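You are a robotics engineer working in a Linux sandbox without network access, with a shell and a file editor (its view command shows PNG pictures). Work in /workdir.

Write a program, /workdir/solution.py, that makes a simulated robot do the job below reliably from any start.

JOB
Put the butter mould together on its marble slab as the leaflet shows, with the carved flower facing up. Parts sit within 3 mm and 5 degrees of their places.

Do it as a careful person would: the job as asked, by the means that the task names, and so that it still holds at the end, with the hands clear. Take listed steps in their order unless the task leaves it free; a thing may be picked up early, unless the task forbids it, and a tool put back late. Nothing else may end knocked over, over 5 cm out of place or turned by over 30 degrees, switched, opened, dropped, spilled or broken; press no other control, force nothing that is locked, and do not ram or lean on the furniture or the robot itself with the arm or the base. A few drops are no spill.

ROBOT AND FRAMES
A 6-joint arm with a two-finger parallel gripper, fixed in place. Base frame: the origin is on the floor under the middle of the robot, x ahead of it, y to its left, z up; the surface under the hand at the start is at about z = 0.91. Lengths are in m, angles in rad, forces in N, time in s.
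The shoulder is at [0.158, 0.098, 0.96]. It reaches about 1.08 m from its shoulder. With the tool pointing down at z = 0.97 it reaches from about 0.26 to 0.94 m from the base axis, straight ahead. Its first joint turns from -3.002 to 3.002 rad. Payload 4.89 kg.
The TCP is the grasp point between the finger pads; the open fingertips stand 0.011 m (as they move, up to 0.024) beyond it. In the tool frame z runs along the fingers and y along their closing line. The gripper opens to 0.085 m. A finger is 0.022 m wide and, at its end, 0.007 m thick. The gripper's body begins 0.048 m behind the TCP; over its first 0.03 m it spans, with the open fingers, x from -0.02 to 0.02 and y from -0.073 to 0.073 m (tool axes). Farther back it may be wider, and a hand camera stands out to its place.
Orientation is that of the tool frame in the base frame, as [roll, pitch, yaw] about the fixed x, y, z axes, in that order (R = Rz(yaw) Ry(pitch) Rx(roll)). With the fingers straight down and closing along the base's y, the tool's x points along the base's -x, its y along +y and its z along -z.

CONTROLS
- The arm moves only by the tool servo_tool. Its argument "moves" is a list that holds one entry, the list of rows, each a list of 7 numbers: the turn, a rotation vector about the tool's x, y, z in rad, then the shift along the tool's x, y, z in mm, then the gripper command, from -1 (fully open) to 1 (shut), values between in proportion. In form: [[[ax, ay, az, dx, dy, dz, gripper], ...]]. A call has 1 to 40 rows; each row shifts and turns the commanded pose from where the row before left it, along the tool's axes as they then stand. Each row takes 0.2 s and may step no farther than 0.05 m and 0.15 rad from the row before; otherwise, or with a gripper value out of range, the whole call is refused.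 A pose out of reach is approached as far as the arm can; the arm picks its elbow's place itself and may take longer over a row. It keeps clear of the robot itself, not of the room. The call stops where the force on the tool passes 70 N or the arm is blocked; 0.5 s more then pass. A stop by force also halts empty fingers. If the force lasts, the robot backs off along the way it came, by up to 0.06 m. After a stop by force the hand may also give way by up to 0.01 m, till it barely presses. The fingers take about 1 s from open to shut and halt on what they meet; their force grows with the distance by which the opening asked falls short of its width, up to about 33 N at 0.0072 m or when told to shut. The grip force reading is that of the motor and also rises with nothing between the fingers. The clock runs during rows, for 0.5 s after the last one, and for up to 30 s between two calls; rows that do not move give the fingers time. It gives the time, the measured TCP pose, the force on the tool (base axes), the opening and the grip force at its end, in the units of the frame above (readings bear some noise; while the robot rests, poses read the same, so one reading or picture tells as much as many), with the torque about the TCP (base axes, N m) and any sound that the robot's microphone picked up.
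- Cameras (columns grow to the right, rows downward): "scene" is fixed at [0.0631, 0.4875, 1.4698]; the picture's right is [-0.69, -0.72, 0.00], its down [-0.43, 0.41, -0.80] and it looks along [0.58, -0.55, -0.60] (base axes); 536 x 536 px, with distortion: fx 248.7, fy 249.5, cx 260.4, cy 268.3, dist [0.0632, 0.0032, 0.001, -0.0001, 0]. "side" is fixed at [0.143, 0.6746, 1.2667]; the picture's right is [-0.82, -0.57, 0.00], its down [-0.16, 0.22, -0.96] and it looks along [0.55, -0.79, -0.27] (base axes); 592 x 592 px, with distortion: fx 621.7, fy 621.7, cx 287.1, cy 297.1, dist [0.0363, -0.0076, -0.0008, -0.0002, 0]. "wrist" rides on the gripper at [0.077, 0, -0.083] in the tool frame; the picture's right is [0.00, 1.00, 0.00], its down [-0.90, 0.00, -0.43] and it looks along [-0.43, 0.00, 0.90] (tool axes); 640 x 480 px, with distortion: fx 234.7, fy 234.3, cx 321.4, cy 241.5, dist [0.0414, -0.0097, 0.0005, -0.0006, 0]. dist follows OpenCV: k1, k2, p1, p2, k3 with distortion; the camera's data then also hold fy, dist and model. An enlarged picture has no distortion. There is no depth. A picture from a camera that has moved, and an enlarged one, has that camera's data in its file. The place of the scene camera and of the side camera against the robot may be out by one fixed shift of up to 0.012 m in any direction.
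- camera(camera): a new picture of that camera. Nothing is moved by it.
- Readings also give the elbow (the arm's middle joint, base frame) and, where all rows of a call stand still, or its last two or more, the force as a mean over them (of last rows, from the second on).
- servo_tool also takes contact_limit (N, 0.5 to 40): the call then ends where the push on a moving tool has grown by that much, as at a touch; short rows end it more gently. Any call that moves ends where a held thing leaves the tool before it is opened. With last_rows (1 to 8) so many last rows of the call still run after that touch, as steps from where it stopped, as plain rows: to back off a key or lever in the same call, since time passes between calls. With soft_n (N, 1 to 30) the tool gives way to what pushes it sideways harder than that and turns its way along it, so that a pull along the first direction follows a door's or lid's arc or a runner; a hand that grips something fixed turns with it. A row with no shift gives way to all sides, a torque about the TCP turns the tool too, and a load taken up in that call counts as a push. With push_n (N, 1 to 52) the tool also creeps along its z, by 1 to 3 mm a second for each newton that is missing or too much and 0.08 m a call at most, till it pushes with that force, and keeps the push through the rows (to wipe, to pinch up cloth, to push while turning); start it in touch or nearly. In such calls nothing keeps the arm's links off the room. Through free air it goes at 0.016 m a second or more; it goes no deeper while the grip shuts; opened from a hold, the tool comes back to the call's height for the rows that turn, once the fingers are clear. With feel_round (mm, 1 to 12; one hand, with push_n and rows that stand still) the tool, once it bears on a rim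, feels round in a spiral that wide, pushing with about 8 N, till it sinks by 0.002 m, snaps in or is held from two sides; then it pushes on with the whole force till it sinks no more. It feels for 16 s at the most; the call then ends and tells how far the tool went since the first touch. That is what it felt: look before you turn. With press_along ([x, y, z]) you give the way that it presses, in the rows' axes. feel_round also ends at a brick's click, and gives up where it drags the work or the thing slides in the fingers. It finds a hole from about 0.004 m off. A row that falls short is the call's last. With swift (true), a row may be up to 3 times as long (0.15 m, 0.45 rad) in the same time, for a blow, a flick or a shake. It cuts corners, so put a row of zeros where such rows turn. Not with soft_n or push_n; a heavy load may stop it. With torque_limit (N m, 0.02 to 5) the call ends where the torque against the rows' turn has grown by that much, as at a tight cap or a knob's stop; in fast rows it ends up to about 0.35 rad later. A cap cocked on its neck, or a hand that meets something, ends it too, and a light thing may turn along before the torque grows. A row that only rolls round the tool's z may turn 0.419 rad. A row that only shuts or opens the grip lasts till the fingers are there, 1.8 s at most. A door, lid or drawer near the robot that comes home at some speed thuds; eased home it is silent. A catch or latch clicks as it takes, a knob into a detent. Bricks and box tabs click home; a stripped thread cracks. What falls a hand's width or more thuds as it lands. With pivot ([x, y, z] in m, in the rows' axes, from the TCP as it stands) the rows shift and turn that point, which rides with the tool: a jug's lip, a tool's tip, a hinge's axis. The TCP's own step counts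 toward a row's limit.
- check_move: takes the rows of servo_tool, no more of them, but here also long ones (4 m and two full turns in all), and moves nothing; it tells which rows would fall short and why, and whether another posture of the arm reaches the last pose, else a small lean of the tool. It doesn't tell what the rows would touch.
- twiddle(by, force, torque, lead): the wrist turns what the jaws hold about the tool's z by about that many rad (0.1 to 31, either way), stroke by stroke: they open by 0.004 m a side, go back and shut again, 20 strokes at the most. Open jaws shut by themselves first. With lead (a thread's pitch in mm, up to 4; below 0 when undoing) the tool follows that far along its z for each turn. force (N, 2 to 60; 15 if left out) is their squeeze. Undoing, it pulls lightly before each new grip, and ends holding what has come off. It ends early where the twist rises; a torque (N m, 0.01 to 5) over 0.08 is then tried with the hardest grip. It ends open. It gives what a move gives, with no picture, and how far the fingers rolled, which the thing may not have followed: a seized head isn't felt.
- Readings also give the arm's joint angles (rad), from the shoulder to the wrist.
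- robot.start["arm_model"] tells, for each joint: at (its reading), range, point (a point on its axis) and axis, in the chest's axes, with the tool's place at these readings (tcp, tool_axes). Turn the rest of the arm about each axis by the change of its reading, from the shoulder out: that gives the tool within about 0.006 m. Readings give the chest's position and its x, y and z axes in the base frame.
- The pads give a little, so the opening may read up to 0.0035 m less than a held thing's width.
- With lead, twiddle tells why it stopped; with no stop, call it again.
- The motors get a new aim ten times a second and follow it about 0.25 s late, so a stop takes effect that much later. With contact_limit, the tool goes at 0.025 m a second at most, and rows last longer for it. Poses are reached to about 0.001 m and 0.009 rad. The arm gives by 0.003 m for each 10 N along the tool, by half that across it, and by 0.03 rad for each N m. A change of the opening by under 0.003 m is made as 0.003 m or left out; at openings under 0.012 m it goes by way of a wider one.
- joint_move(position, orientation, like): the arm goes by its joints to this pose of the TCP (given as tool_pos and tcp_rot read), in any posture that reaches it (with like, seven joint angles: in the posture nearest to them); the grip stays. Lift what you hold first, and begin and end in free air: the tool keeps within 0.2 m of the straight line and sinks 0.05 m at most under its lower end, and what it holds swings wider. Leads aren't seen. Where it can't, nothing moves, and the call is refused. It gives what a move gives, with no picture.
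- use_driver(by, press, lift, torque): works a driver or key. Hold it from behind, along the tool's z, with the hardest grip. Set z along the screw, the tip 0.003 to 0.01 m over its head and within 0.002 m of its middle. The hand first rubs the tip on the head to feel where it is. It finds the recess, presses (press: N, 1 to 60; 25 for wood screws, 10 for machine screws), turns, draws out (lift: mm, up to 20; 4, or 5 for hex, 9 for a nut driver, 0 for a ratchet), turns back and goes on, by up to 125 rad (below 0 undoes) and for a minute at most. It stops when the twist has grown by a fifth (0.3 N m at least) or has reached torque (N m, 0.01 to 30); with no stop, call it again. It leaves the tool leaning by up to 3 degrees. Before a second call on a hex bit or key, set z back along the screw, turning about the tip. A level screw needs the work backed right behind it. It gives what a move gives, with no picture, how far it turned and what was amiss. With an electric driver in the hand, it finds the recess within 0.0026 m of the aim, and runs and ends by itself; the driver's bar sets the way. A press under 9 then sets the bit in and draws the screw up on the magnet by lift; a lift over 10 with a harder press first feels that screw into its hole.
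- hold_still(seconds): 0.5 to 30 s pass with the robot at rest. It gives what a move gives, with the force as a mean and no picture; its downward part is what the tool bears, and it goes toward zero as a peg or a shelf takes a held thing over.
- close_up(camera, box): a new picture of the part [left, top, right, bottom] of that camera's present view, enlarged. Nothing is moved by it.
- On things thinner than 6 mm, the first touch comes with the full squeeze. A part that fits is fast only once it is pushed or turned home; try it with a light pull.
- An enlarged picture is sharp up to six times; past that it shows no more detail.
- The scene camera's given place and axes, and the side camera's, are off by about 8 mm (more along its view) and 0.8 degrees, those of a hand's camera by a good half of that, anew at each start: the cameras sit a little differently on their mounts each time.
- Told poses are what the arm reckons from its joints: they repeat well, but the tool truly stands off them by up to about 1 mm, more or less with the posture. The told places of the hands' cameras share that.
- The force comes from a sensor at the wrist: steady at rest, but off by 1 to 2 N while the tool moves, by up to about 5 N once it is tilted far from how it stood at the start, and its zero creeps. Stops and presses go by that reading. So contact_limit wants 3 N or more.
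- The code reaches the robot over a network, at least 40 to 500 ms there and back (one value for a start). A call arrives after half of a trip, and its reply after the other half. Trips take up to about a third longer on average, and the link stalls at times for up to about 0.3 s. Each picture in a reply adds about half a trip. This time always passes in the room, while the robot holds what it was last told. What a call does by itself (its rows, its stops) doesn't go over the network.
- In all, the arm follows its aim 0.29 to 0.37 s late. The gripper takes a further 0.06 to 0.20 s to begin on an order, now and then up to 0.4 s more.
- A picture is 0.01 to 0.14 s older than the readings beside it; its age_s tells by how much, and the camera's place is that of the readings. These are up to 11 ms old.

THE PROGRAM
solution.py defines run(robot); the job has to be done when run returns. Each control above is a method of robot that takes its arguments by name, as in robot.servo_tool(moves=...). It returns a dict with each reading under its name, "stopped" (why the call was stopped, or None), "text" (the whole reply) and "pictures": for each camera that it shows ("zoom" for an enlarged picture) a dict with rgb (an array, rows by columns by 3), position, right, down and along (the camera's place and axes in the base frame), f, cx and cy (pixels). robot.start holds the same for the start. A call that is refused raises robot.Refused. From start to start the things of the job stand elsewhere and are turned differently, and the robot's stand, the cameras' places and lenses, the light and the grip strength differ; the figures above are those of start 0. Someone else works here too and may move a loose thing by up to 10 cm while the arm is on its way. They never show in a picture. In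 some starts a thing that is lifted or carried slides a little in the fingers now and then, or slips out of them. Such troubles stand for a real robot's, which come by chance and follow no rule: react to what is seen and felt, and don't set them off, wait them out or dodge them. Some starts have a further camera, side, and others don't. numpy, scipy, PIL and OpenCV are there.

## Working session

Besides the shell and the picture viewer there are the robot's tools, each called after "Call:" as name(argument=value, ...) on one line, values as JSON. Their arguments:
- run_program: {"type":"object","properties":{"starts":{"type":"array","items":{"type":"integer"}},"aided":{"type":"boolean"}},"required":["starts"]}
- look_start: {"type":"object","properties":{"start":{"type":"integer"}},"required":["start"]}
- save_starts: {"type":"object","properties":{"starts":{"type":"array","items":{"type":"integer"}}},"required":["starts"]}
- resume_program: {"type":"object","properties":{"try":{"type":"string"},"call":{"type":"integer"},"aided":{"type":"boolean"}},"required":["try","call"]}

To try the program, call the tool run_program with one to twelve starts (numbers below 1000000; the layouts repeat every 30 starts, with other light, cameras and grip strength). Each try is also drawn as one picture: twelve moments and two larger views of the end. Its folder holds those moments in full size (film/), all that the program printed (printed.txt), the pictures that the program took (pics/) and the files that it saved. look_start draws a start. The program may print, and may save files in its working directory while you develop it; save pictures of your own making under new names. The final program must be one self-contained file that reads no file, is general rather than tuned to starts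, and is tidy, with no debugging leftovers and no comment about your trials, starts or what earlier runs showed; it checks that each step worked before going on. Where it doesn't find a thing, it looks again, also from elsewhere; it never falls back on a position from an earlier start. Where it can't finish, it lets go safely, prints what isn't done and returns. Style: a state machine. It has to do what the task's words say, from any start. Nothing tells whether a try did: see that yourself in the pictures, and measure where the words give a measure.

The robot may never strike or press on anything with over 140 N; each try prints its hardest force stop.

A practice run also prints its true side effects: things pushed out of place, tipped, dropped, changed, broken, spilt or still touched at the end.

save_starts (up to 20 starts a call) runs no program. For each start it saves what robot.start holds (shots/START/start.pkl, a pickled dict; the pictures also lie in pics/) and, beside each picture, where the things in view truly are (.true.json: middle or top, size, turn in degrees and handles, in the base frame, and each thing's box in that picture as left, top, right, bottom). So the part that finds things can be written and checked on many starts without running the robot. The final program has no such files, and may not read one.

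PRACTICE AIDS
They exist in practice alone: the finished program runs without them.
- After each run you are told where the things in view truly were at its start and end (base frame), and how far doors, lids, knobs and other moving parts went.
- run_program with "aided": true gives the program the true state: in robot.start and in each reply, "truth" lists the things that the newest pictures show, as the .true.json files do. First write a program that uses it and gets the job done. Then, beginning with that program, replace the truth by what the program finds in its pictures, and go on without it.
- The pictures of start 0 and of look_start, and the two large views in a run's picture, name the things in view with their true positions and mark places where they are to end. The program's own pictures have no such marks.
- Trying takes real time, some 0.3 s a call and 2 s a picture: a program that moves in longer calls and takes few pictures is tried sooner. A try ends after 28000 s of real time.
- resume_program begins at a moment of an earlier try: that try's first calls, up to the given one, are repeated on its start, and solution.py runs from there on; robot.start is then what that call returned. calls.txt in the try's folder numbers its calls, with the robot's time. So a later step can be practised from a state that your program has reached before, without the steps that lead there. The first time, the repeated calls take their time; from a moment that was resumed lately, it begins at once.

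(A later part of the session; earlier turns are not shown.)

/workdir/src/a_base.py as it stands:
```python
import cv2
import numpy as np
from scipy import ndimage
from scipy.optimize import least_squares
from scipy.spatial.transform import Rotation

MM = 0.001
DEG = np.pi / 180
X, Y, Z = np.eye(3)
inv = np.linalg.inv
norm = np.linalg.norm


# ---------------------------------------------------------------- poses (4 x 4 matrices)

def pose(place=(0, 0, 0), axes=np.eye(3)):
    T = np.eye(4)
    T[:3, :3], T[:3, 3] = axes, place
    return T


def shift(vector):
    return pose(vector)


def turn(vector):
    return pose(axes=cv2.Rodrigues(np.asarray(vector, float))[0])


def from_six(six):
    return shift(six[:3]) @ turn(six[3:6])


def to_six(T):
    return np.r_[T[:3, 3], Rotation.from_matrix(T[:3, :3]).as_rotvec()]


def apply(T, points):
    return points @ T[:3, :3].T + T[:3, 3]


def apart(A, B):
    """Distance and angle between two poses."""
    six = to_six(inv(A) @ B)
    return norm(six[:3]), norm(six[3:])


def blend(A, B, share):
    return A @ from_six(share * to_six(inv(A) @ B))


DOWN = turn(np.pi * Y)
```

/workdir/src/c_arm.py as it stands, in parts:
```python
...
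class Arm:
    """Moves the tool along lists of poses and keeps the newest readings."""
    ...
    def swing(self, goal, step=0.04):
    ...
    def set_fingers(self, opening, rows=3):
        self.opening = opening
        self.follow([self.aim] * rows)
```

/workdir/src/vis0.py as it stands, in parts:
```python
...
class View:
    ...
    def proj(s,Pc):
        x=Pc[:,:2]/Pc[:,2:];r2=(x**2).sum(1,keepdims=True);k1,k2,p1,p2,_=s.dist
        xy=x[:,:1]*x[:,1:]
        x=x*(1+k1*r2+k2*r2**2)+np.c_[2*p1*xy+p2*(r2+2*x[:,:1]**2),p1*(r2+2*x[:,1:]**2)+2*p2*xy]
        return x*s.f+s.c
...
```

View /workdir/v/a.png

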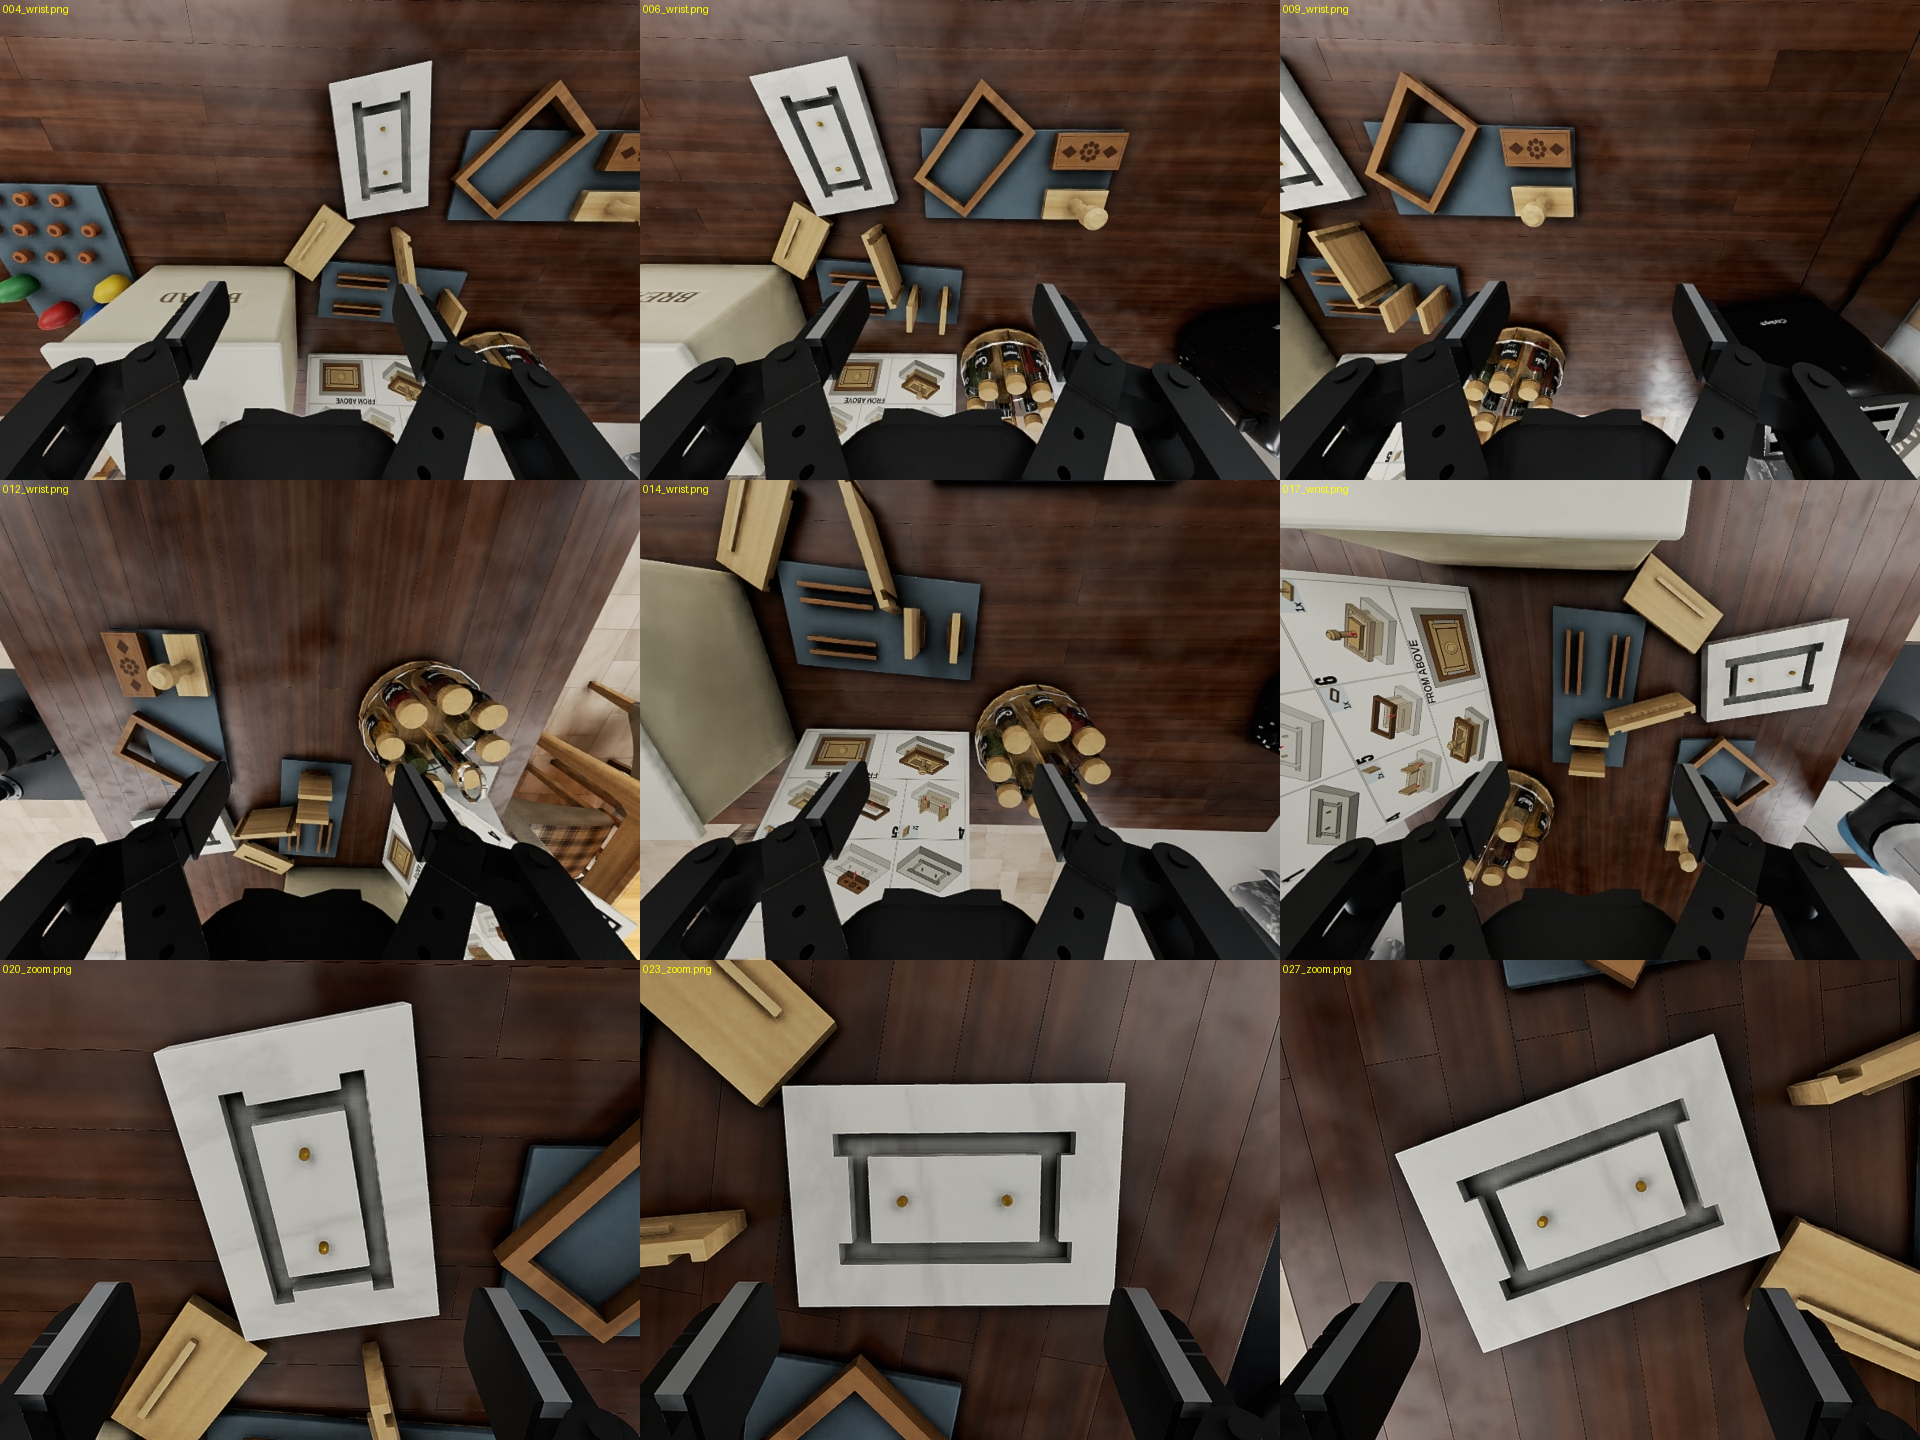

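```bash
cd /workdir; sed -i 's/; print(ok,to_six.*$/; assert ok/; s/; print(.up.,ok.*$//' src/x_survey.py; cat src/a_base.py src/c_arm.py src/x_survey.py > solution.py
```

```text
(no output)
```

Call:
run_program(starts=[0,4,8,11,12,14,15,20,22,24,25,31], aided=true)

```text
start 0: the program ran to its end; ended at 62 s after 22 calls; force stops 0; side effects: none; picture: runs/008_start0/film.png
truly, at the start (base frame, m): marble slab middle [0.599, -0.151, 0.928], turned -32.0 degrees; long mould wall middle [0.91, -0.039, 0.953], turned -179.0 degrees; short mould wall middle [0.905, 0.06, 0.953], turned -90.0 degrees; long mould wall middle [0.78, 0.134, 0.943], turned -104.0 degrees; short mould wall middle [0.905, 0.0, 0.953], turned -90.0 degrees; carved flower block middle [0.604, 0.298, 0.929], turned -87.0 degrees; mould collar middle [0.629, 0.083, 0.928], turned -33.0 degrees; butter presser middle [0.686, 0.301, 0.962], turned -87.0 degrees; bread bin lid middle [0.91, -0.36, 1.119], turned 90.0 degrees; dog treat middle [0.689, -0.564, 0.928], turned -90.0 degrees; dog treat middle [0.637, -0.591, 0.928], turned -90.0 degrees
truly, at the end (base frame, m): marble slab middle [0.599, -0.151, 0.928], turned -32.0 degrees; long mould wall middle [0.91, -0.039, 0.953], turned -179.0 degrees; short mould wall middle [0.905, 0.06, 0.953], turned -90.0 degrees; long mould wall middle [0.78, 0.134, 0.943], turned -104.0 degrees; short mould wall middle [0.905, 0.0, 0.953], turned -90.0 degrees; carved flower block middle [0.604, 0.298, 0.929], turned -87.0 degrees; mould collar middle [0.629, 0.083, 0.928], turned -33.0 degrees; butter presser middle [0.686, 0.301, 0.962], turned -87.0 degrees; butter wall board middle [0.905, -0.05, 0.921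], turned -90.0 degrees; bread bin lid middle [0.91, -0.36, 1.119], turned 90.0 degrees; bread bin middle [0.91, -0.36, 1.002], turned 90.0 degrees; butter print board middle [0.649, 0.202, 0.915], turned -87.0 degrees
truly, parts that move: spice carousel turntable turns from 0 (shut) to 360 (open) degrees: 0 at the start, 0 to 0 on the way, 0 at the end

start 4: the program ran to its end; ended at 53 s after 22 calls; force stops 0; side effects: none; picture: runs/008_start4/film.png
truly, at the start (base frame, m): marble slab middle [0.58, -0.104, 0.928], turned 97.0 degrees; long mould wall middle [0.76, -0.116, 0.953], turned -91.0 degrees; short mould wall middle [0.8, 0.054, 0.953], turned -91.0 degrees; long mould wall middle [0.673, 0.086, 0.924], turned 108.0 degrees; short mould wall middle [0.799, -0.006, 0.953], turned -91.0 degrees; carved flower block middle [0.536, 0.304, 0.929], turned -94.0 degrees; mould collar middle [0.431, 0.14, 0.924], turned -29.0 degrees; butter presser middle [0.618, 0.298, 0.962], turned -94.0 degrees; bread bin lid middle [0.81, -0.36, 1.119], turned 90.0 degrees; bread bin middle [0.81, -0.36, 1.002], turned 90.0 degrees; dog treat middle [0.589, -0.564, 0.928], turned -90.0 degrees; dog treat middle [0.537, -0.591, 0.928], turned -90.0 degrees; yellow cone middle [0.703, -0.561, 0.945], turned -90.0 degrees; dog treat middle [0.641, -0.591, 0.928], turned -90.0 degrees; dog treat middle [0.589, -0.618, 0.928], turned -90.0 degrees; dog treat middle [0.537, -0.645, 0.928], turned -90.0 degrees
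truly, at the end (base frame, m): marble slab middle [0.58, -0.104, 0.928], turned 97.0 degrees; long mould wall middle [0.76, -0.116, 0.953], turned -91.0 degrees; short mould wall middle [0.8, 0.054, 0.953], turned -91.0 degrees; long mould wall middle [0.673, 0.086, 0.924], turned 108.0 degrees; short mould wall middle [0.799, -0.006, 0.953], turned -91.0 degrees; carved flower block middle [0.536, 0.304, 0.929], turned -94.0 degrees; mould collar middle [0.431, 0.14, 0.924], turned -29.0 degrees; butter presser middle [0.618, 0.298, 0.962], turned -94.0 degrees; butter wall board middle [0.798, -0.056, 0.921], turned -91.0 degrees; bread bin lid middle [0.81, -0.36, 1.119], turned 90.0 degrees; bread bin middle [0.81, -0.36, 1.002], turned 90.0 degrees; butter print board middle [0.57, 0.205, 0.915], turned -94.0 degrees; spice jar middle [0.861, 0.162, 0.983], turned -45.0 degrees; butter mould leaflet middle [0.99, -0.05, 1.043], turned -90.0 degrees; spice jar middle [0.91, 0.141, 0.983], turned 0.0 degrees; spice jar middle [0.841, 0.21, 0.983], turned -90.0 degrees
truly, parts that move: spice carousel turntable turns from 0 (shut) to 360 (open) degrees: 0 at the start, 0 to 0 on the way, 0 at the end

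start 8: the program ran to its end; ended at 60 s after 22 calls; force stops 0; side effects: none; picture: runs/008_start8/film.png
truly, at the start (base frame, m): marble slab middle [0.498, -0.18, 0.928], turned -145.0 degrees; long mould wall middle [0.725, 0.052, 0.952], turned 178.0 degrees; short mould wall middle [0.802, 0.015, 0.953], turned -94.0 degrees; long mould wall middle [0.778, -0.163, 0.953], turned -97.0 degrees; short mould wall middle [0.798, -0.044, 0.953], turned -94.0 degrees; carved flower block middle [0.445, 0.259, 0.929], turned -75.0 degrees; mould collar middle [0.459, 0.128, 0.928], turned -176.0 degrees; butter presser middle [0.525, 0.28, 0.962], turned -75.0 degrees; butter print board middle [0.51, 0.175, 0.915], turned -75.0 degrees
truly, at the end (base frame, m): marble slab middle [0.498, -0.18, 0.928], turned -145.0 degrees; long mould wall middle [0.725, 0.052, 0.952], turned 178.0 degrees; short mould wall middle [0.802, 0.015, 0.953], turned -94.0 degrees; long mould wall middle [0.778, -0.163, 0.953], turned -97.0 degrees; short mould wall middle [0.798, -0.044, 0.953], turned -94.0 degrees; carved flower block middle [0.445, 0.259, 0.929], turned -75.0 degrees; mould collar middle [0.459, 0.128, 0.928], turned -176.0 degrees; butter presser middle [0.525, 0.28, 0.962], turned -75.0 degrees; butter wall board middle [0.794, -0.094, 0.921], turned -94.0 degrees; bread bin lid middle [0.81, -0.41, 1.119], turned 90.0 degrees; bread bin middle [0.81, -0.41, 1.002], turned 90.0 degrees; butter print board middle [0.51, 0.175, 0.915], turned -75.0 degrees
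truly, parts that move: spice carousel turntable turns from 0 (shut) to 360 (open) degrees: 0 at the start, 0 to 0 on the way, 0 at the end

start 11: the program ran to its end; ended at 57 s after 22 calls; force stops 0; side effects: none; picture: runs/008_start11/film.png
truly, at the start (base frame, m): marble slab middle [0.613, -0.306, 0.928], turned 124.0 degrees; long mould wall middle [0.775, 0.008, 0.943], turned 97.0 degrees; short mould wall middle [0.905, 0.01, 0.953], turned -90.0 degrees; long mould wall middle [0.769, -0.195, 0.92], turned -47.0 degrees; short mould wall middle [0.905, -0.05, 0.953], turned -90.0 degrees; carved flower block middle [0.538, 0.258, 0.929], turned -68.0 degrees; mould collar middle [0.591, 0.15, 0.928], turned 22.0 degrees; butter presser middle [0.614, 0.288, 0.962], turned -68.0 degrees
truly, at the end (base frame, m): marble slab middle [0.613, -0.306, 0.928], turned 124.0 degrees; long mould wall middle [0.775, 0.008, 0.943], turned 97.0 degrees; short mould wall middle [0.905, 0.01, 0.953], turned -90.0 degrees; long mould wall middle [0.769, -0.195, 0.92], turned -47.0 degrees; short mould wall middle [0.905, -0.05, 0.953], turned -90.0 degrees; carved flower block middle [0.538, 0.258, 0.929], turned -68.0 degrees; mould collar middle [0.591, 0.15, 0.928], turned 22.0 degrees; butter presser middle [0.614, 0.288, 0.962], turned -68.0 degrees; bread bin lid middle [0.91, -0.41, 1.119], turned 90.0 degrees; bread bin middle [0.91, -0.41, 1.002], turned 90.0 degrees; dog treat middle [0.689, -0.614, 0.928], turned -90.0 degrees; yellow cone middle [0.803, -0.611, 0.945], turned -90.0 degrees; dog treat middle [0.637, -0.641, 0.928], turned -90.0 degrees; butter wall board middle [0.905, -0.1, 0.921], turned -90.0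 degrees; dog treat middle [0.741, -0.641, 0.928], turned -90.0 degrees; dog treat middle [0.689, -0.668, 0.928], turned -90.0 degrees
truly, parts that move: spice carousel turntable turns from 0 (shut) to 360 (open) degrees: 0 at the start, 0 to 0 on the way, 0 at the end

start 12: the program ran to its end; ended at 61 s after 22 calls; force stops 0; side effects: none; picture: runs/008_start12/film.png
truly, at the start (base frame, m): marble slab middle [0.611, -0.224, 0.928], turned 34.0 degrees; long mould wall middle [0.811, -0.171, 0.943], turned 152.0 degrees; short mould wall middle [0.938, 0.063, 0.953], turned -89.0 degrees; long mould wall middle [0.934, 0.031, 0.953], turned -179.0 degrees; short mould wall middle [0.939, 0.003, 0.953], turned -89.0 degrees; carved flower block middle [0.671, 0.29, 0.929], turned -81.0 degrees; mould collar middle [0.689, 0.001, 0.923], turned -24.0 degrees; butter presser middle [0.752, 0.302, 0.962], turned -81.0 degrees
truly, at the end (base frame, m): marble slab middle [0.611, -0.224, 0.928], turned 34.0 degrees; long mould wall middle [0.811, -0.171, 0.943], turned 152.0 degrees; short mould wall middle [0.938, 0.063, 0.953], turned -89.0 degrees; long mould wall middle [0.934, 0.031, 0.953], turned -179.0 degrees; short mould wall middle [0.939, 0.003, 0.953], turned -89.0 degrees; carved flower block middle [0.671, 0.29, 0.929], turned -81.0 degrees; mould collar middle [0.689, 0.001, 0.923], turned -24.0 degrees; butter presser middle [0.752, 0.302, 0.962], turned -81.0 degrees; bread bin lid middle [0.96, -0.36, 1.119], turned 90.0 degrees; bread bin middle [0.96, -0.36, 1.002], turned 90.0 degrees; butter wall board middle [0.94, -0.047, 0.921], turned -89.0 degrees; dog treat middle [0.739, -0.564, 0.928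], turned -90.0 degrees; dog treat middle [0.687, -0.591, 0.928], turned -90.0 degrees; yellow cone middle [0.853, -0.561, 0.945], turned -90.0 degrees; dog treat middle [0.791, -0.591, 0.928], turned -90.0 degrees; dog treat middle [0.739, -0.618, 0.928], turned -90.0 degrees
truly, parts that move: spice carousel turntable turns from 0 (shut) to 360 (open) degrees: 0 at the start, 0 to 0 on the way, 0 at the end

start 14: the program ran to its end; ended at 57 s after 22 calls; force stops 0; side effects: none; picture: runs/008_start14/film.png
truly, at the start (base frame, m): marble slab middle [0.581, -0.109, 0.928], turned 5.0 degrees; long mould wall middle [0.824, 0.0, 0.953], turned -79.0 degrees; short mould wall middle [0.885, 0.046, 0.953], turned -88.0 degrees; long mould wall middle [0.928, -0.123, 0.953], turned 92.0 degrees; short mould wall middle [0.887, -0.014, 0.953], turned -88.0 degrees; carved flower block middle [0.661, 0.343, 0.929], turned -96.0 degrees; mould collar middle [0.699, 0.146, 0.928], turned -62.0 degrees; butter presser middle [0.742, 0.334, 0.962], turned -96.0 degrees; bread bin lid middle [0.91, -0.36, 1.119], turned 90.0 degrees
truly, at the end (base frame, m): marble slab middle [0.581, -0.109, 0.928], turned 5.0 degrees; long mould wall middle [0.824, 0.0, 0.953], turned -79.0 degrees; short mould wall middle [0.885, 0.046, 0.953], turned -88.0 degrees; long mould wall middle [0.928, -0.123, 0.953], turned 92.0 degrees; short mould wall middle [0.887, -0.014, 0.953], turned -88.0 degrees; carved flower block middle [0.661, 0.343, 0.929], turned -96.0 degrees; mould collar middle [0.699, 0.146, 0.928], turned -62.0 degrees; butter presser middle [0.742, 0.334, 0.962], turned -96.0 degrees; butter wall board middle [0.889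, -0.064, 0.921], turned -88.0 degrees; bread bin lid middle [0.91, -0.36, 1.119], turned 90.0 degrees; butter print board middle [0.691, 0.243, 0.915], turned -96.0 degrees; bread bin middle [0.91, -0.36, 1.002], turned 90.0 degrees
truly, parts that move: spice carousel turntable turns from 0 (shut) to 360 (open) degrees: 0 at the start, 0 to 0 on the way, 0 at the end

start 15: the program ran to its end; ended at 55 s after 22 calls; force stops 0; side effects: none; picture: runs/008_start15/film.png
truly, at the start (base frame, m): marble slab middle [0.522, -0.251, 0.928], turned -134.0 degrees; long mould wall middle [0.64, -0.011, 0.924], turned 50.0 degrees; short mould wall middle [0.779, 0.058, 0.953], turned -93.0 degrees; long mould wall middle [0.808, -0.114, 0.953], turned 87.0 degrees; short mould wall middle [0.776, -0.002, 0.953], turned -93.0 degrees; carved flower block middle [0.471, 0.295, 0.929], turned -90.0 degrees; mould collar middle [0.395, 0.008, 0.918], turned 120.0 degrees; butter presser middle [0.553, 0.295, 0.962], turned -90.0 degrees; bread bin lid middle [0.81, -0.36, 1.119], turned 90.0 degrees; butter wall board middle [0.774, -0.052, 0.921], turned -93.0 degrees; butter print board middle [0.512, 0.198, 0.915], turned -90.0 degrees; bread bin middle [0.81, -0.36, 1.002], turned 90.0 degrees
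truly, at the end (base frame, m): marble slab middle [0.522, -0.251, 0.928], turned -134.0 degrees; long mould wall middle [0.64, -0.011, 0.924], turned 50.0 degrees; short mould wall middle [0.779, 0.058, 0.953], turned -93.0 degrees; long mould wall middle [0.808, -0.114, 0.953], turned 87.0 degrees; short mould wall middle [0.776, -0.002, 0.953], turned -93.0 degrees; carved flower block middle [0.471, 0.295, 0.929], turned -90.0 degrees; mould collar middle [0.395, 0.008, 0.918], turned 120.0 degrees; butter presser middle [0.553, 0.295, 0.962], turned -90.0 degrees; bread bin lid middle [0.81, -0.36, 1.119], turned 90.0 degrees; bread bin middle [0.81, -0.36, 1.002], turned 90.0 degrees; butter wall board middle [0.774, -0.052, 0.921], turned -93.0 degrees; dog treat middle [0.589, -0.564, 0.928], turned -90.0 degrees; yellow cone middle [0.703, -0.561, 0.945], turned -90.0 degrees; dog treat middle [0.537, -0.591, 0.928], turned -90.0 degrees; dog treat middle [0.641, -0.591, 0.928], turned -90.0 degrees; dog treat middle [0.589, -0.618, 0.928], turned -90.0 degrees
truly, parts that move: spice carousel turntable turns from 0 (shut) to 360 (open) degrees: 0 at the start, 0 to 0 on the way, 0 at the end

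start 20: the program ran to its end; ended at 61 s after 22 calls; force stops 0; side effects: none; picture: runs/008_start20/film.png
truly, at the start (base frame, m): marble slab middle [0.63, -0.229, 0.928], turned -172.0 degrees; long mould wall middle [0.654, -0.067, 0.943], turned -11.0 degrees; short mould wall middle [0.896, 0.093, 0.953], turned -87.0 degrees; long mould wall middle [0.822, 0.265, 0.943], turned -88.0 degrees; short mould wall middle [0.899, 0.033, 0.953], turned -87.0 degrees; carved flower block middle [0.659, 0.375, 0.929], turned -99.0 degrees; mould collar middle [0.574, 0.142, 0.924], turned -148.0 degrees; butter presser middle [0.74, 0.363, 0.962], turned -99.0 degrees
truly, at the end (base frame, m): marble slab middle [0.63, -0.229, 0.928], turned -172.0 degrees; long mould wall middle [0.654, -0.067, 0.943], turned -11.0 degrees; short mould wall middle [0.896, 0.093, 0.953], turned -87.0 degrees; long mould wall middle [0.822, 0.265, 0.943], turned -88.0 degrees; short mould wall middle [0.899, 0.033, 0.953], turned -87.0 degrees; carved flower block middle [0.659, 0.375, 0.929], turned -99.0 degrees; mould collar middle [0.574, 0.142, 0.924], turned -148.0 degrees; butter presser middle [0.74, 0.363, 0.962], turned -99.0 degrees; bread bin lid middle [0.91, -0.31, 1.119], turned 90.0 degrees; bread bin middle [0.91, -0.31, 1.002], turned 90.0 degrees; dog treat middle [0.689, -0.514, 0.928], turned -90.0 degrees; yellow cone middle [0.803, -0.511, 0.945], turned -90.0 degrees; dog treat middle [0.637, -0.541, 0.928], turned -90.0 degrees; dog treat middle [0.741, -0.541, 0.928], turned -90.0 degrees; butter wall board middle [0.901, -0.017, 0.921], turned -87.0 degrees; dog treat middle [0.689, -0.568, 0.928], turned -90.0 degrees
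truly, parts that move: spice carousel turntable turns from 0 (shut) to 360 (open) degrees: 0 at the start, 0 to 0 on the way, 0 at the end

start 22: the program ran to its end; ended at 59 s after 22 calls; force stops 0; side effects: none; picture: runs/008_start22/film.png
truly, at the start (base frame, m): marble slab middle [0.409, -0.065, 0.928], turned 25.0 degrees; long mould wall middle [0.652, -0.002, 0.943], turned -75.0 degrees; short mould wall middle [0.805, 0.11, 0.953], turned -90.0 degrees; long mould wall middle [0.79, 0.009, 0.953], turned -1.0 degrees; short mould wall middle [0.805, 0.05, 0.953], turned -90.0 degrees; carved flower block middle [0.479, 0.35, 0.929], turned -83.0 degrees; mould collar middle [0.411, 0.174, 0.924], turned 31.0 degrees; butter presser middle [0.56, 0.36, 0.962], turned -83.0 degrees; butter print board middle [0.531, 0.258, 0.915], turned -83.0 degrees
truly, at the end (base frame, m): marble slab middle [0.409, -0.065, 0.928], turned 25.0 degrees; long mould wall middle [0.652, -0.002, 0.943], turned -75.0 degrees; short mould wall middle [0.805, 0.11, 0.953], turned -90.0 degrees; long mould wall middle [0.79, 0.009, 0.953], turned -1.0 degrees; short mould wall middle [0.805, 0.05, 0.953], turned -90.0 degrees; carved flower block middle [0.479, 0.35, 0.929], turned -83.0 degrees; mould collar middle [0.411, 0.174, 0.924], turned 31.0 degrees; butter presser middle [0.56, 0.36, 0.962], turned -83.0 degrees; butter print board middle [0.531, 0.258, 0.915], turned -83.0 degrees; butter wall board middle [0.805, 0.0, 0.921], turned -90.0 degrees; bread bin lid middle [0.81, -0.31, 1.119], turned 90.0 degrees
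truly, parts that move: spice carousel turntable turns from 0 (shut) to 360 (open) degrees: 0 at the start, 0 to 0 on the way, 0 at the end

start 24: the program ran to its end; ended at 52 s after 22 calls; force stops 0; side effects: none; picture: runs/008_start24/film.png
truly, at the start (base frame, m): marble slab middle [0.611, -0.342, 0.928], turned -115.0 degrees; long mould wall middle [0.789, -0.224, 0.943], turned -100.0 degrees; short mould wall middle [0.905, -0.09, 0.953], turned -90.0 degrees; long mould wall middle [0.943, -0.26, 0.953], turned 90.0 degrees; short mould wall middle [0.905, -0.15, 0.953], turned -90.0 degrees; carved flower block middle [0.646, 0.183, 0.929], turned -106.0 degrees; mould collar middle [0.59, -0.046, 0.925], turned -70.0 degrees; butter presser middle [0.725, 0.161, 0.962], turned -106.0 degrees
truly, at the end (base frame, m): marble slab middle [0.611, -0.342, 0.928], turned -115.0 degrees; long mould wall middle [0.789, -0.224, 0.943], turned -100.0 degrees; short mould wall middle [0.905, -0.09, 0.953], turned -90.0 degrees; long mould wall middle [0.943, -0.26, 0.953], turned 90.0 degrees; short mould wall middle [0.905, -0.15, 0.953], turned -90.0 degrees; carved flower block middle [0.646, 0.183, 0.929], turned -106.0 degrees; mould collar middle [0.59, -0.046, 0.925], turned -70.0 degrees; butter presser middle [0.725, 0.161, 0.962], turned -106.0 degrees; bread bin lid middle [0.91, -0.51, 1.119], turned 90.0 degrees; bread bin middle [0.91, -0.51, 1.002], turned 90.0 degrees; butter wall board middle [0.905, -0.2, 0.921], turned -90.0 degrees; dog treat middle [0.689, -0.714, 0.928], turned -90.0 degrees; yellow cone middle [0.803, -0.711, 0.945], turned -90.0 degrees; dog treat middle [0.637, -0.741, 0.928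], turned -90.0 degrees; dog treat middle [0.741, -0.741, 0.928], turned -90.0 degrees
truly, parts that move: spice carousel turntable turns from 0 (shut) to 360 (open) degrees: 0 at the start, 0 to 0 on the way, 0 at the end

start 25: the program ran to its end; ended at 62 s after 22 calls; force stops 0; side effects: none; picture: runs/008_start25/film.png
truly, at the start (base frame, m): marble slab middle [0.592, -0.4, 0.928], turned -107.0 degrees; long mould wall middle [0.869, -0.212, 0.953], turned -90.0 degrees; short mould wall middle [0.908, -0.043, 0.953], turned -90.0 degrees; long mould wall middle [0.811, -0.233, 0.943], turned -98.0 degrees; short mould wall middle [0.907, -0.103, 0.953], turned -90.0 degrees; carved flower block middle [0.649, 0.217, 0.929], turned -86.0 degrees; mould collar middle [0.613, -0.059, 0.924], turned 32.0 degrees; butter presser middle [0.731, 0.223, 0.962], turned -86.0 degrees; butter print board middle [0.697, 0.123, 0.915], turned -86.0 degrees
truly, at the end (base frame, m): marble slab middle [0.592, -0.4, 0.928], turned -107.0 degrees; long mould wall middle [0.869, -0.212, 0.953], turned -90.0 degrees; short mould wall middle [0.908, -0.043, 0.953], turned -90.0 degrees; long mould wall middle [0.811, -0.233, 0.943], turned -98.0 degrees; short mould wall middle [0.907, -0.103, 0.953], turned -90.0 degrees; carved flower block middle [0.649, 0.217, 0.929], turned -86.0 degrees; mould collar middle [0.613, -0.059, 0.924], turned 32.0 degrees; butter presser middle [0.731, 0.223, 0.962], turned -86.0 degrees; bread bin lid middle [0.91, -0.46, 1.119], turned 90.0 degrees; bread bin middle [0.91, -0.46, 1.002], turned 90.0 degrees; dog treat middle [0.689, -0.664, 0.928], turned -90.0 degrees; dog treat middle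 [0.637, -0.691, 0.928], turned -90.0 degrees; yellow cone middle [0.803, -0.661, 0.945], turned -90.0 degrees; dog treat middle [0.741, -0.691, 0.928], turned -90.0 degrees; dog treat middle [0.689, -0.718, 0.928], turned -90.0 degrees; dog treat middle [0.637, -0.745, 0.928], turned -90.0 degrees
truly, parts that move: spice carousel turntable turns from 0 (shut) to 360 (open) degrees: 0 at the start, 0 to 0 on the way, 0 at the end

start 31: the program ran to its end; ended at 53 s after 22 calls; force stops 0; side effects: none; picture: runs/008_start31/film.png
truly, at the start (base frame, m): marble slab middle [0.612, -0.194, 0.928], turned -8.0 degrees; long mould wall middle [0.771, -0.118, 0.943], turned 107.0 degrees; short mould wall middle [0.905, 0.01, 0.953], turned -90.0 degrees; long mould wall middle [0.747, 0.098, 0.953], turned 76.0 degrees; short mould wall middle [0.905, -0.05, 0.953], turned -90.0 degrees; carved flower block middle [0.656, 0.271, 0.929], turned -86.0 degrees; mould collar middle [0.64, 0.043, 0.925], turned 88.0 degrees; butter presser middle [0.738, 0.278, 0.962], turned -86.0 degrees; butter print board middle [0.704, 0.178, 0.915], turned -86.0 degrees; butter wall board middle [0.905, -0.1, 0.921], turned -90.0 degrees; spice jar middle [0.961, 0.112, 0.983], turned -45.0 degrees; spice jar middle [0.941, 0.16, 0.983], turned -90.0 degrees
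truly, at the end (base frame, m): marble slab middle [0.612, -0.194, 0.928], turned -8.0 degrees; long mould wall middle [0.771, -0.118, 0.943], turned 107.0 degrees; short mould wall middle [0.905, 0.01, 0.953], turned -90.0 degrees; long mould wall middle [0.747, 0.098, 0.953], turned 76.0 degrees; short mould wall middle [0.905, -0.05, 0.953], turned -90.0 degrees; carved flower block middle [0.656, 0.271, 0.929], turned -86.0 degrees; mould collar middle [0.64, 0.043, 0.925], turned 88.0 degrees; butter presser middle [0.738, 0.278, 0.962], turned -86.0 degrees; butter wall board middle [0.905, -0.1, 0.921], turned -90.0 degrees; bread bin lid middle [0.91, -0.41, 1.119], turned 90.0 degrees; bread bin middle [0.91, -0.41, 1.002], turned 90.0 degrees; butter print board middle [0.704, 0.178, 0.915], turned -86.0 degrees
truly, parts that move: spice carousel turntable turns from 0 (shut) to 360 (open) degrees: 0 at the start, 0 to 0 on the way, 0 at the end
```

```bash
cd /workdir; cat src/a_base.py src/c_arm.py > solution.py; cat >> solution.py <<'E'
import pickle
def run(robot):
    a=Arm(robot); shots=[]
    s=robot.start['pictures']['side']
    yaw=np.arctan2(s['along'][1],s['along'][0])
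    c=np.array([0.5,0.12,1.08])
    def snap(wr=True):
        d=a.pose[:3,3]+[0,0,.11]-s['position'];u=s['cx']+s['f']*(d@s['right'])/(d@s['along']);v=s['cy']+s['f']*(d@s['down'])/(d@s['along'])
        z=robot.close_up(camera='side',box=[int(u-150),int(v-150),int(u+150),int(v+150)])['pictures']['zoom']
        w=robot.camera(camera='wrist')['pictures']['wrist'] if wr else None
        shots.append(dict(side=z,wrist=w,tool=a.pose,width=a.width))
    a.swing(shift(c)@turn(yaw*Z)@DOWN)
    for o in(.085,.06,.026,.012):
        a.set_fingers(o);print(o,a.width,a.reply['grip_force'],a.reply['t']);snap()
    a.swing(shift(c)@turn((yaw+np.pi/2)*Z)@DOWN);snap(False)
    pickle.dump(shots,open('shots.pkl','wb'))
E
```

```text
(no output)
```

Call:
run_program(starts=[0])

```text
start 0: the program ran to its end; ended at 26 s after 15 calls; force stops 0; side effects: none; picture: runs/009_start0/film.png
truly, at the start (base frame, m): marble slab middle [0.599, -0.151, 0.928], turned -32.0 degrees; long mould wall middle [0.91, -0.039, 0.953], turned -179.0 degrees; short mould wall middle [0.905, 0.06, 0.953], turned -90.0 degrees; long mould wall middle [0.78, 0.134, 0.943], turned -104.0 degrees; short mould wall middle [0.905, 0.0, 0.953], turned -90.0 degrees; carved flower block middle [0.604, 0.298, 0.929], turned -87.0 degrees; mould collar middle [0.629, 0.083, 0.928], turned -33.0 degrees; butter presser middle [0.686, 0.301, 0.962], turned -87.0 degrees; bread bin lid middle [0.91, -0.36, 1.119], turned 90.0 degrees; dog treat middle [0.689, -0.564, 0.928], turned -90.0 degrees; dog treat middle [0.637, -0.591, 0.928], turned -90.0 degrees
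truly, at the end (base frame, m): marble slab middle [0.599, -0.151, 0.928], turned -32.0 degrees; long mould wall middle [0.91, -0.039, 0.953], turned -179.0 degrees; short mould wall middle [0.905, 0.06, 0.953], turned -90.0 degrees; long mould wall middle [0.78, 0.134, 0.943], turned -104.0 degrees; short mould wall middle [0.905, 0.0, 0.953], turned -90.0 degrees; carved flower block middle [0.604, 0.298, 0.929], turned -87.0 degrees; mould collar middle [0.629, 0.083, 0.928], turned -33.0 degrees; butter presser middle [0.686, 0.301, 0.962], turned -87.0 degrees; butter print board middle [0.649, 0.202, 0.915], turned -87.0 degrees
0.085 0.0852 0.0 7.3
0.06 0.0604 0.0 11.0
0.026 0.0264 0.0 14.6
0.012 0.0124 0.0 18.2
```

```bash
cd /workdir; cat > t3.py <<'E'
exec(open('src/a_base.py').read())
import pickle,sys; sys.path.insert(0,'src')
from vis0 import View
sh=pickle.load(open('runs/009_start0/shots.pkl','rb'))
ims=[]
for k in(0,1,3,4):
    s=sh[k];v=View(s['side'])
    # orthographic re-sampling on the tool's y-z (or x-z) plane, 0.4 mm a pixel
    u,w=np.meshgrid(np.arange(-130,130,.5),np.arange(-270,50,.5))
    P=np.c_[u.ravel()*0,u.ravel(),w.ravel()] if k<4 else np.c_[u.ravel(),u.ravel()*0,w.ravel()]
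    m=v.proj(apply(inv(v.told)@s['tool'],P*MM)).reshape(*u.shape,2).astype(np.float32)
    im=cv2.remap(v.rgb,m[...,0],m[...,1],cv2.INTER_CUBIC);im=(255*(im/255.)**.55).astype(np.uint8)
    for g in range(-120,121,20):
        x=int((g+130)*2);im[::4,x]=(255,0,0);cv2.putText(im,str(g),(x-12,635),0,.35,(255,255,0))
    for g in range(-260,41,20):
        y=int((g+270)*2);im[y,::4]=(255,0,0);cv2.putText(im,str(g),(0,y),0,.35,(255,255,0))
    ims.append(im)
cv2.imwrite('v/a.png',np.hstack(ims)[...,::-1])
E
python3 t3.py
```

```text
(no output)
```

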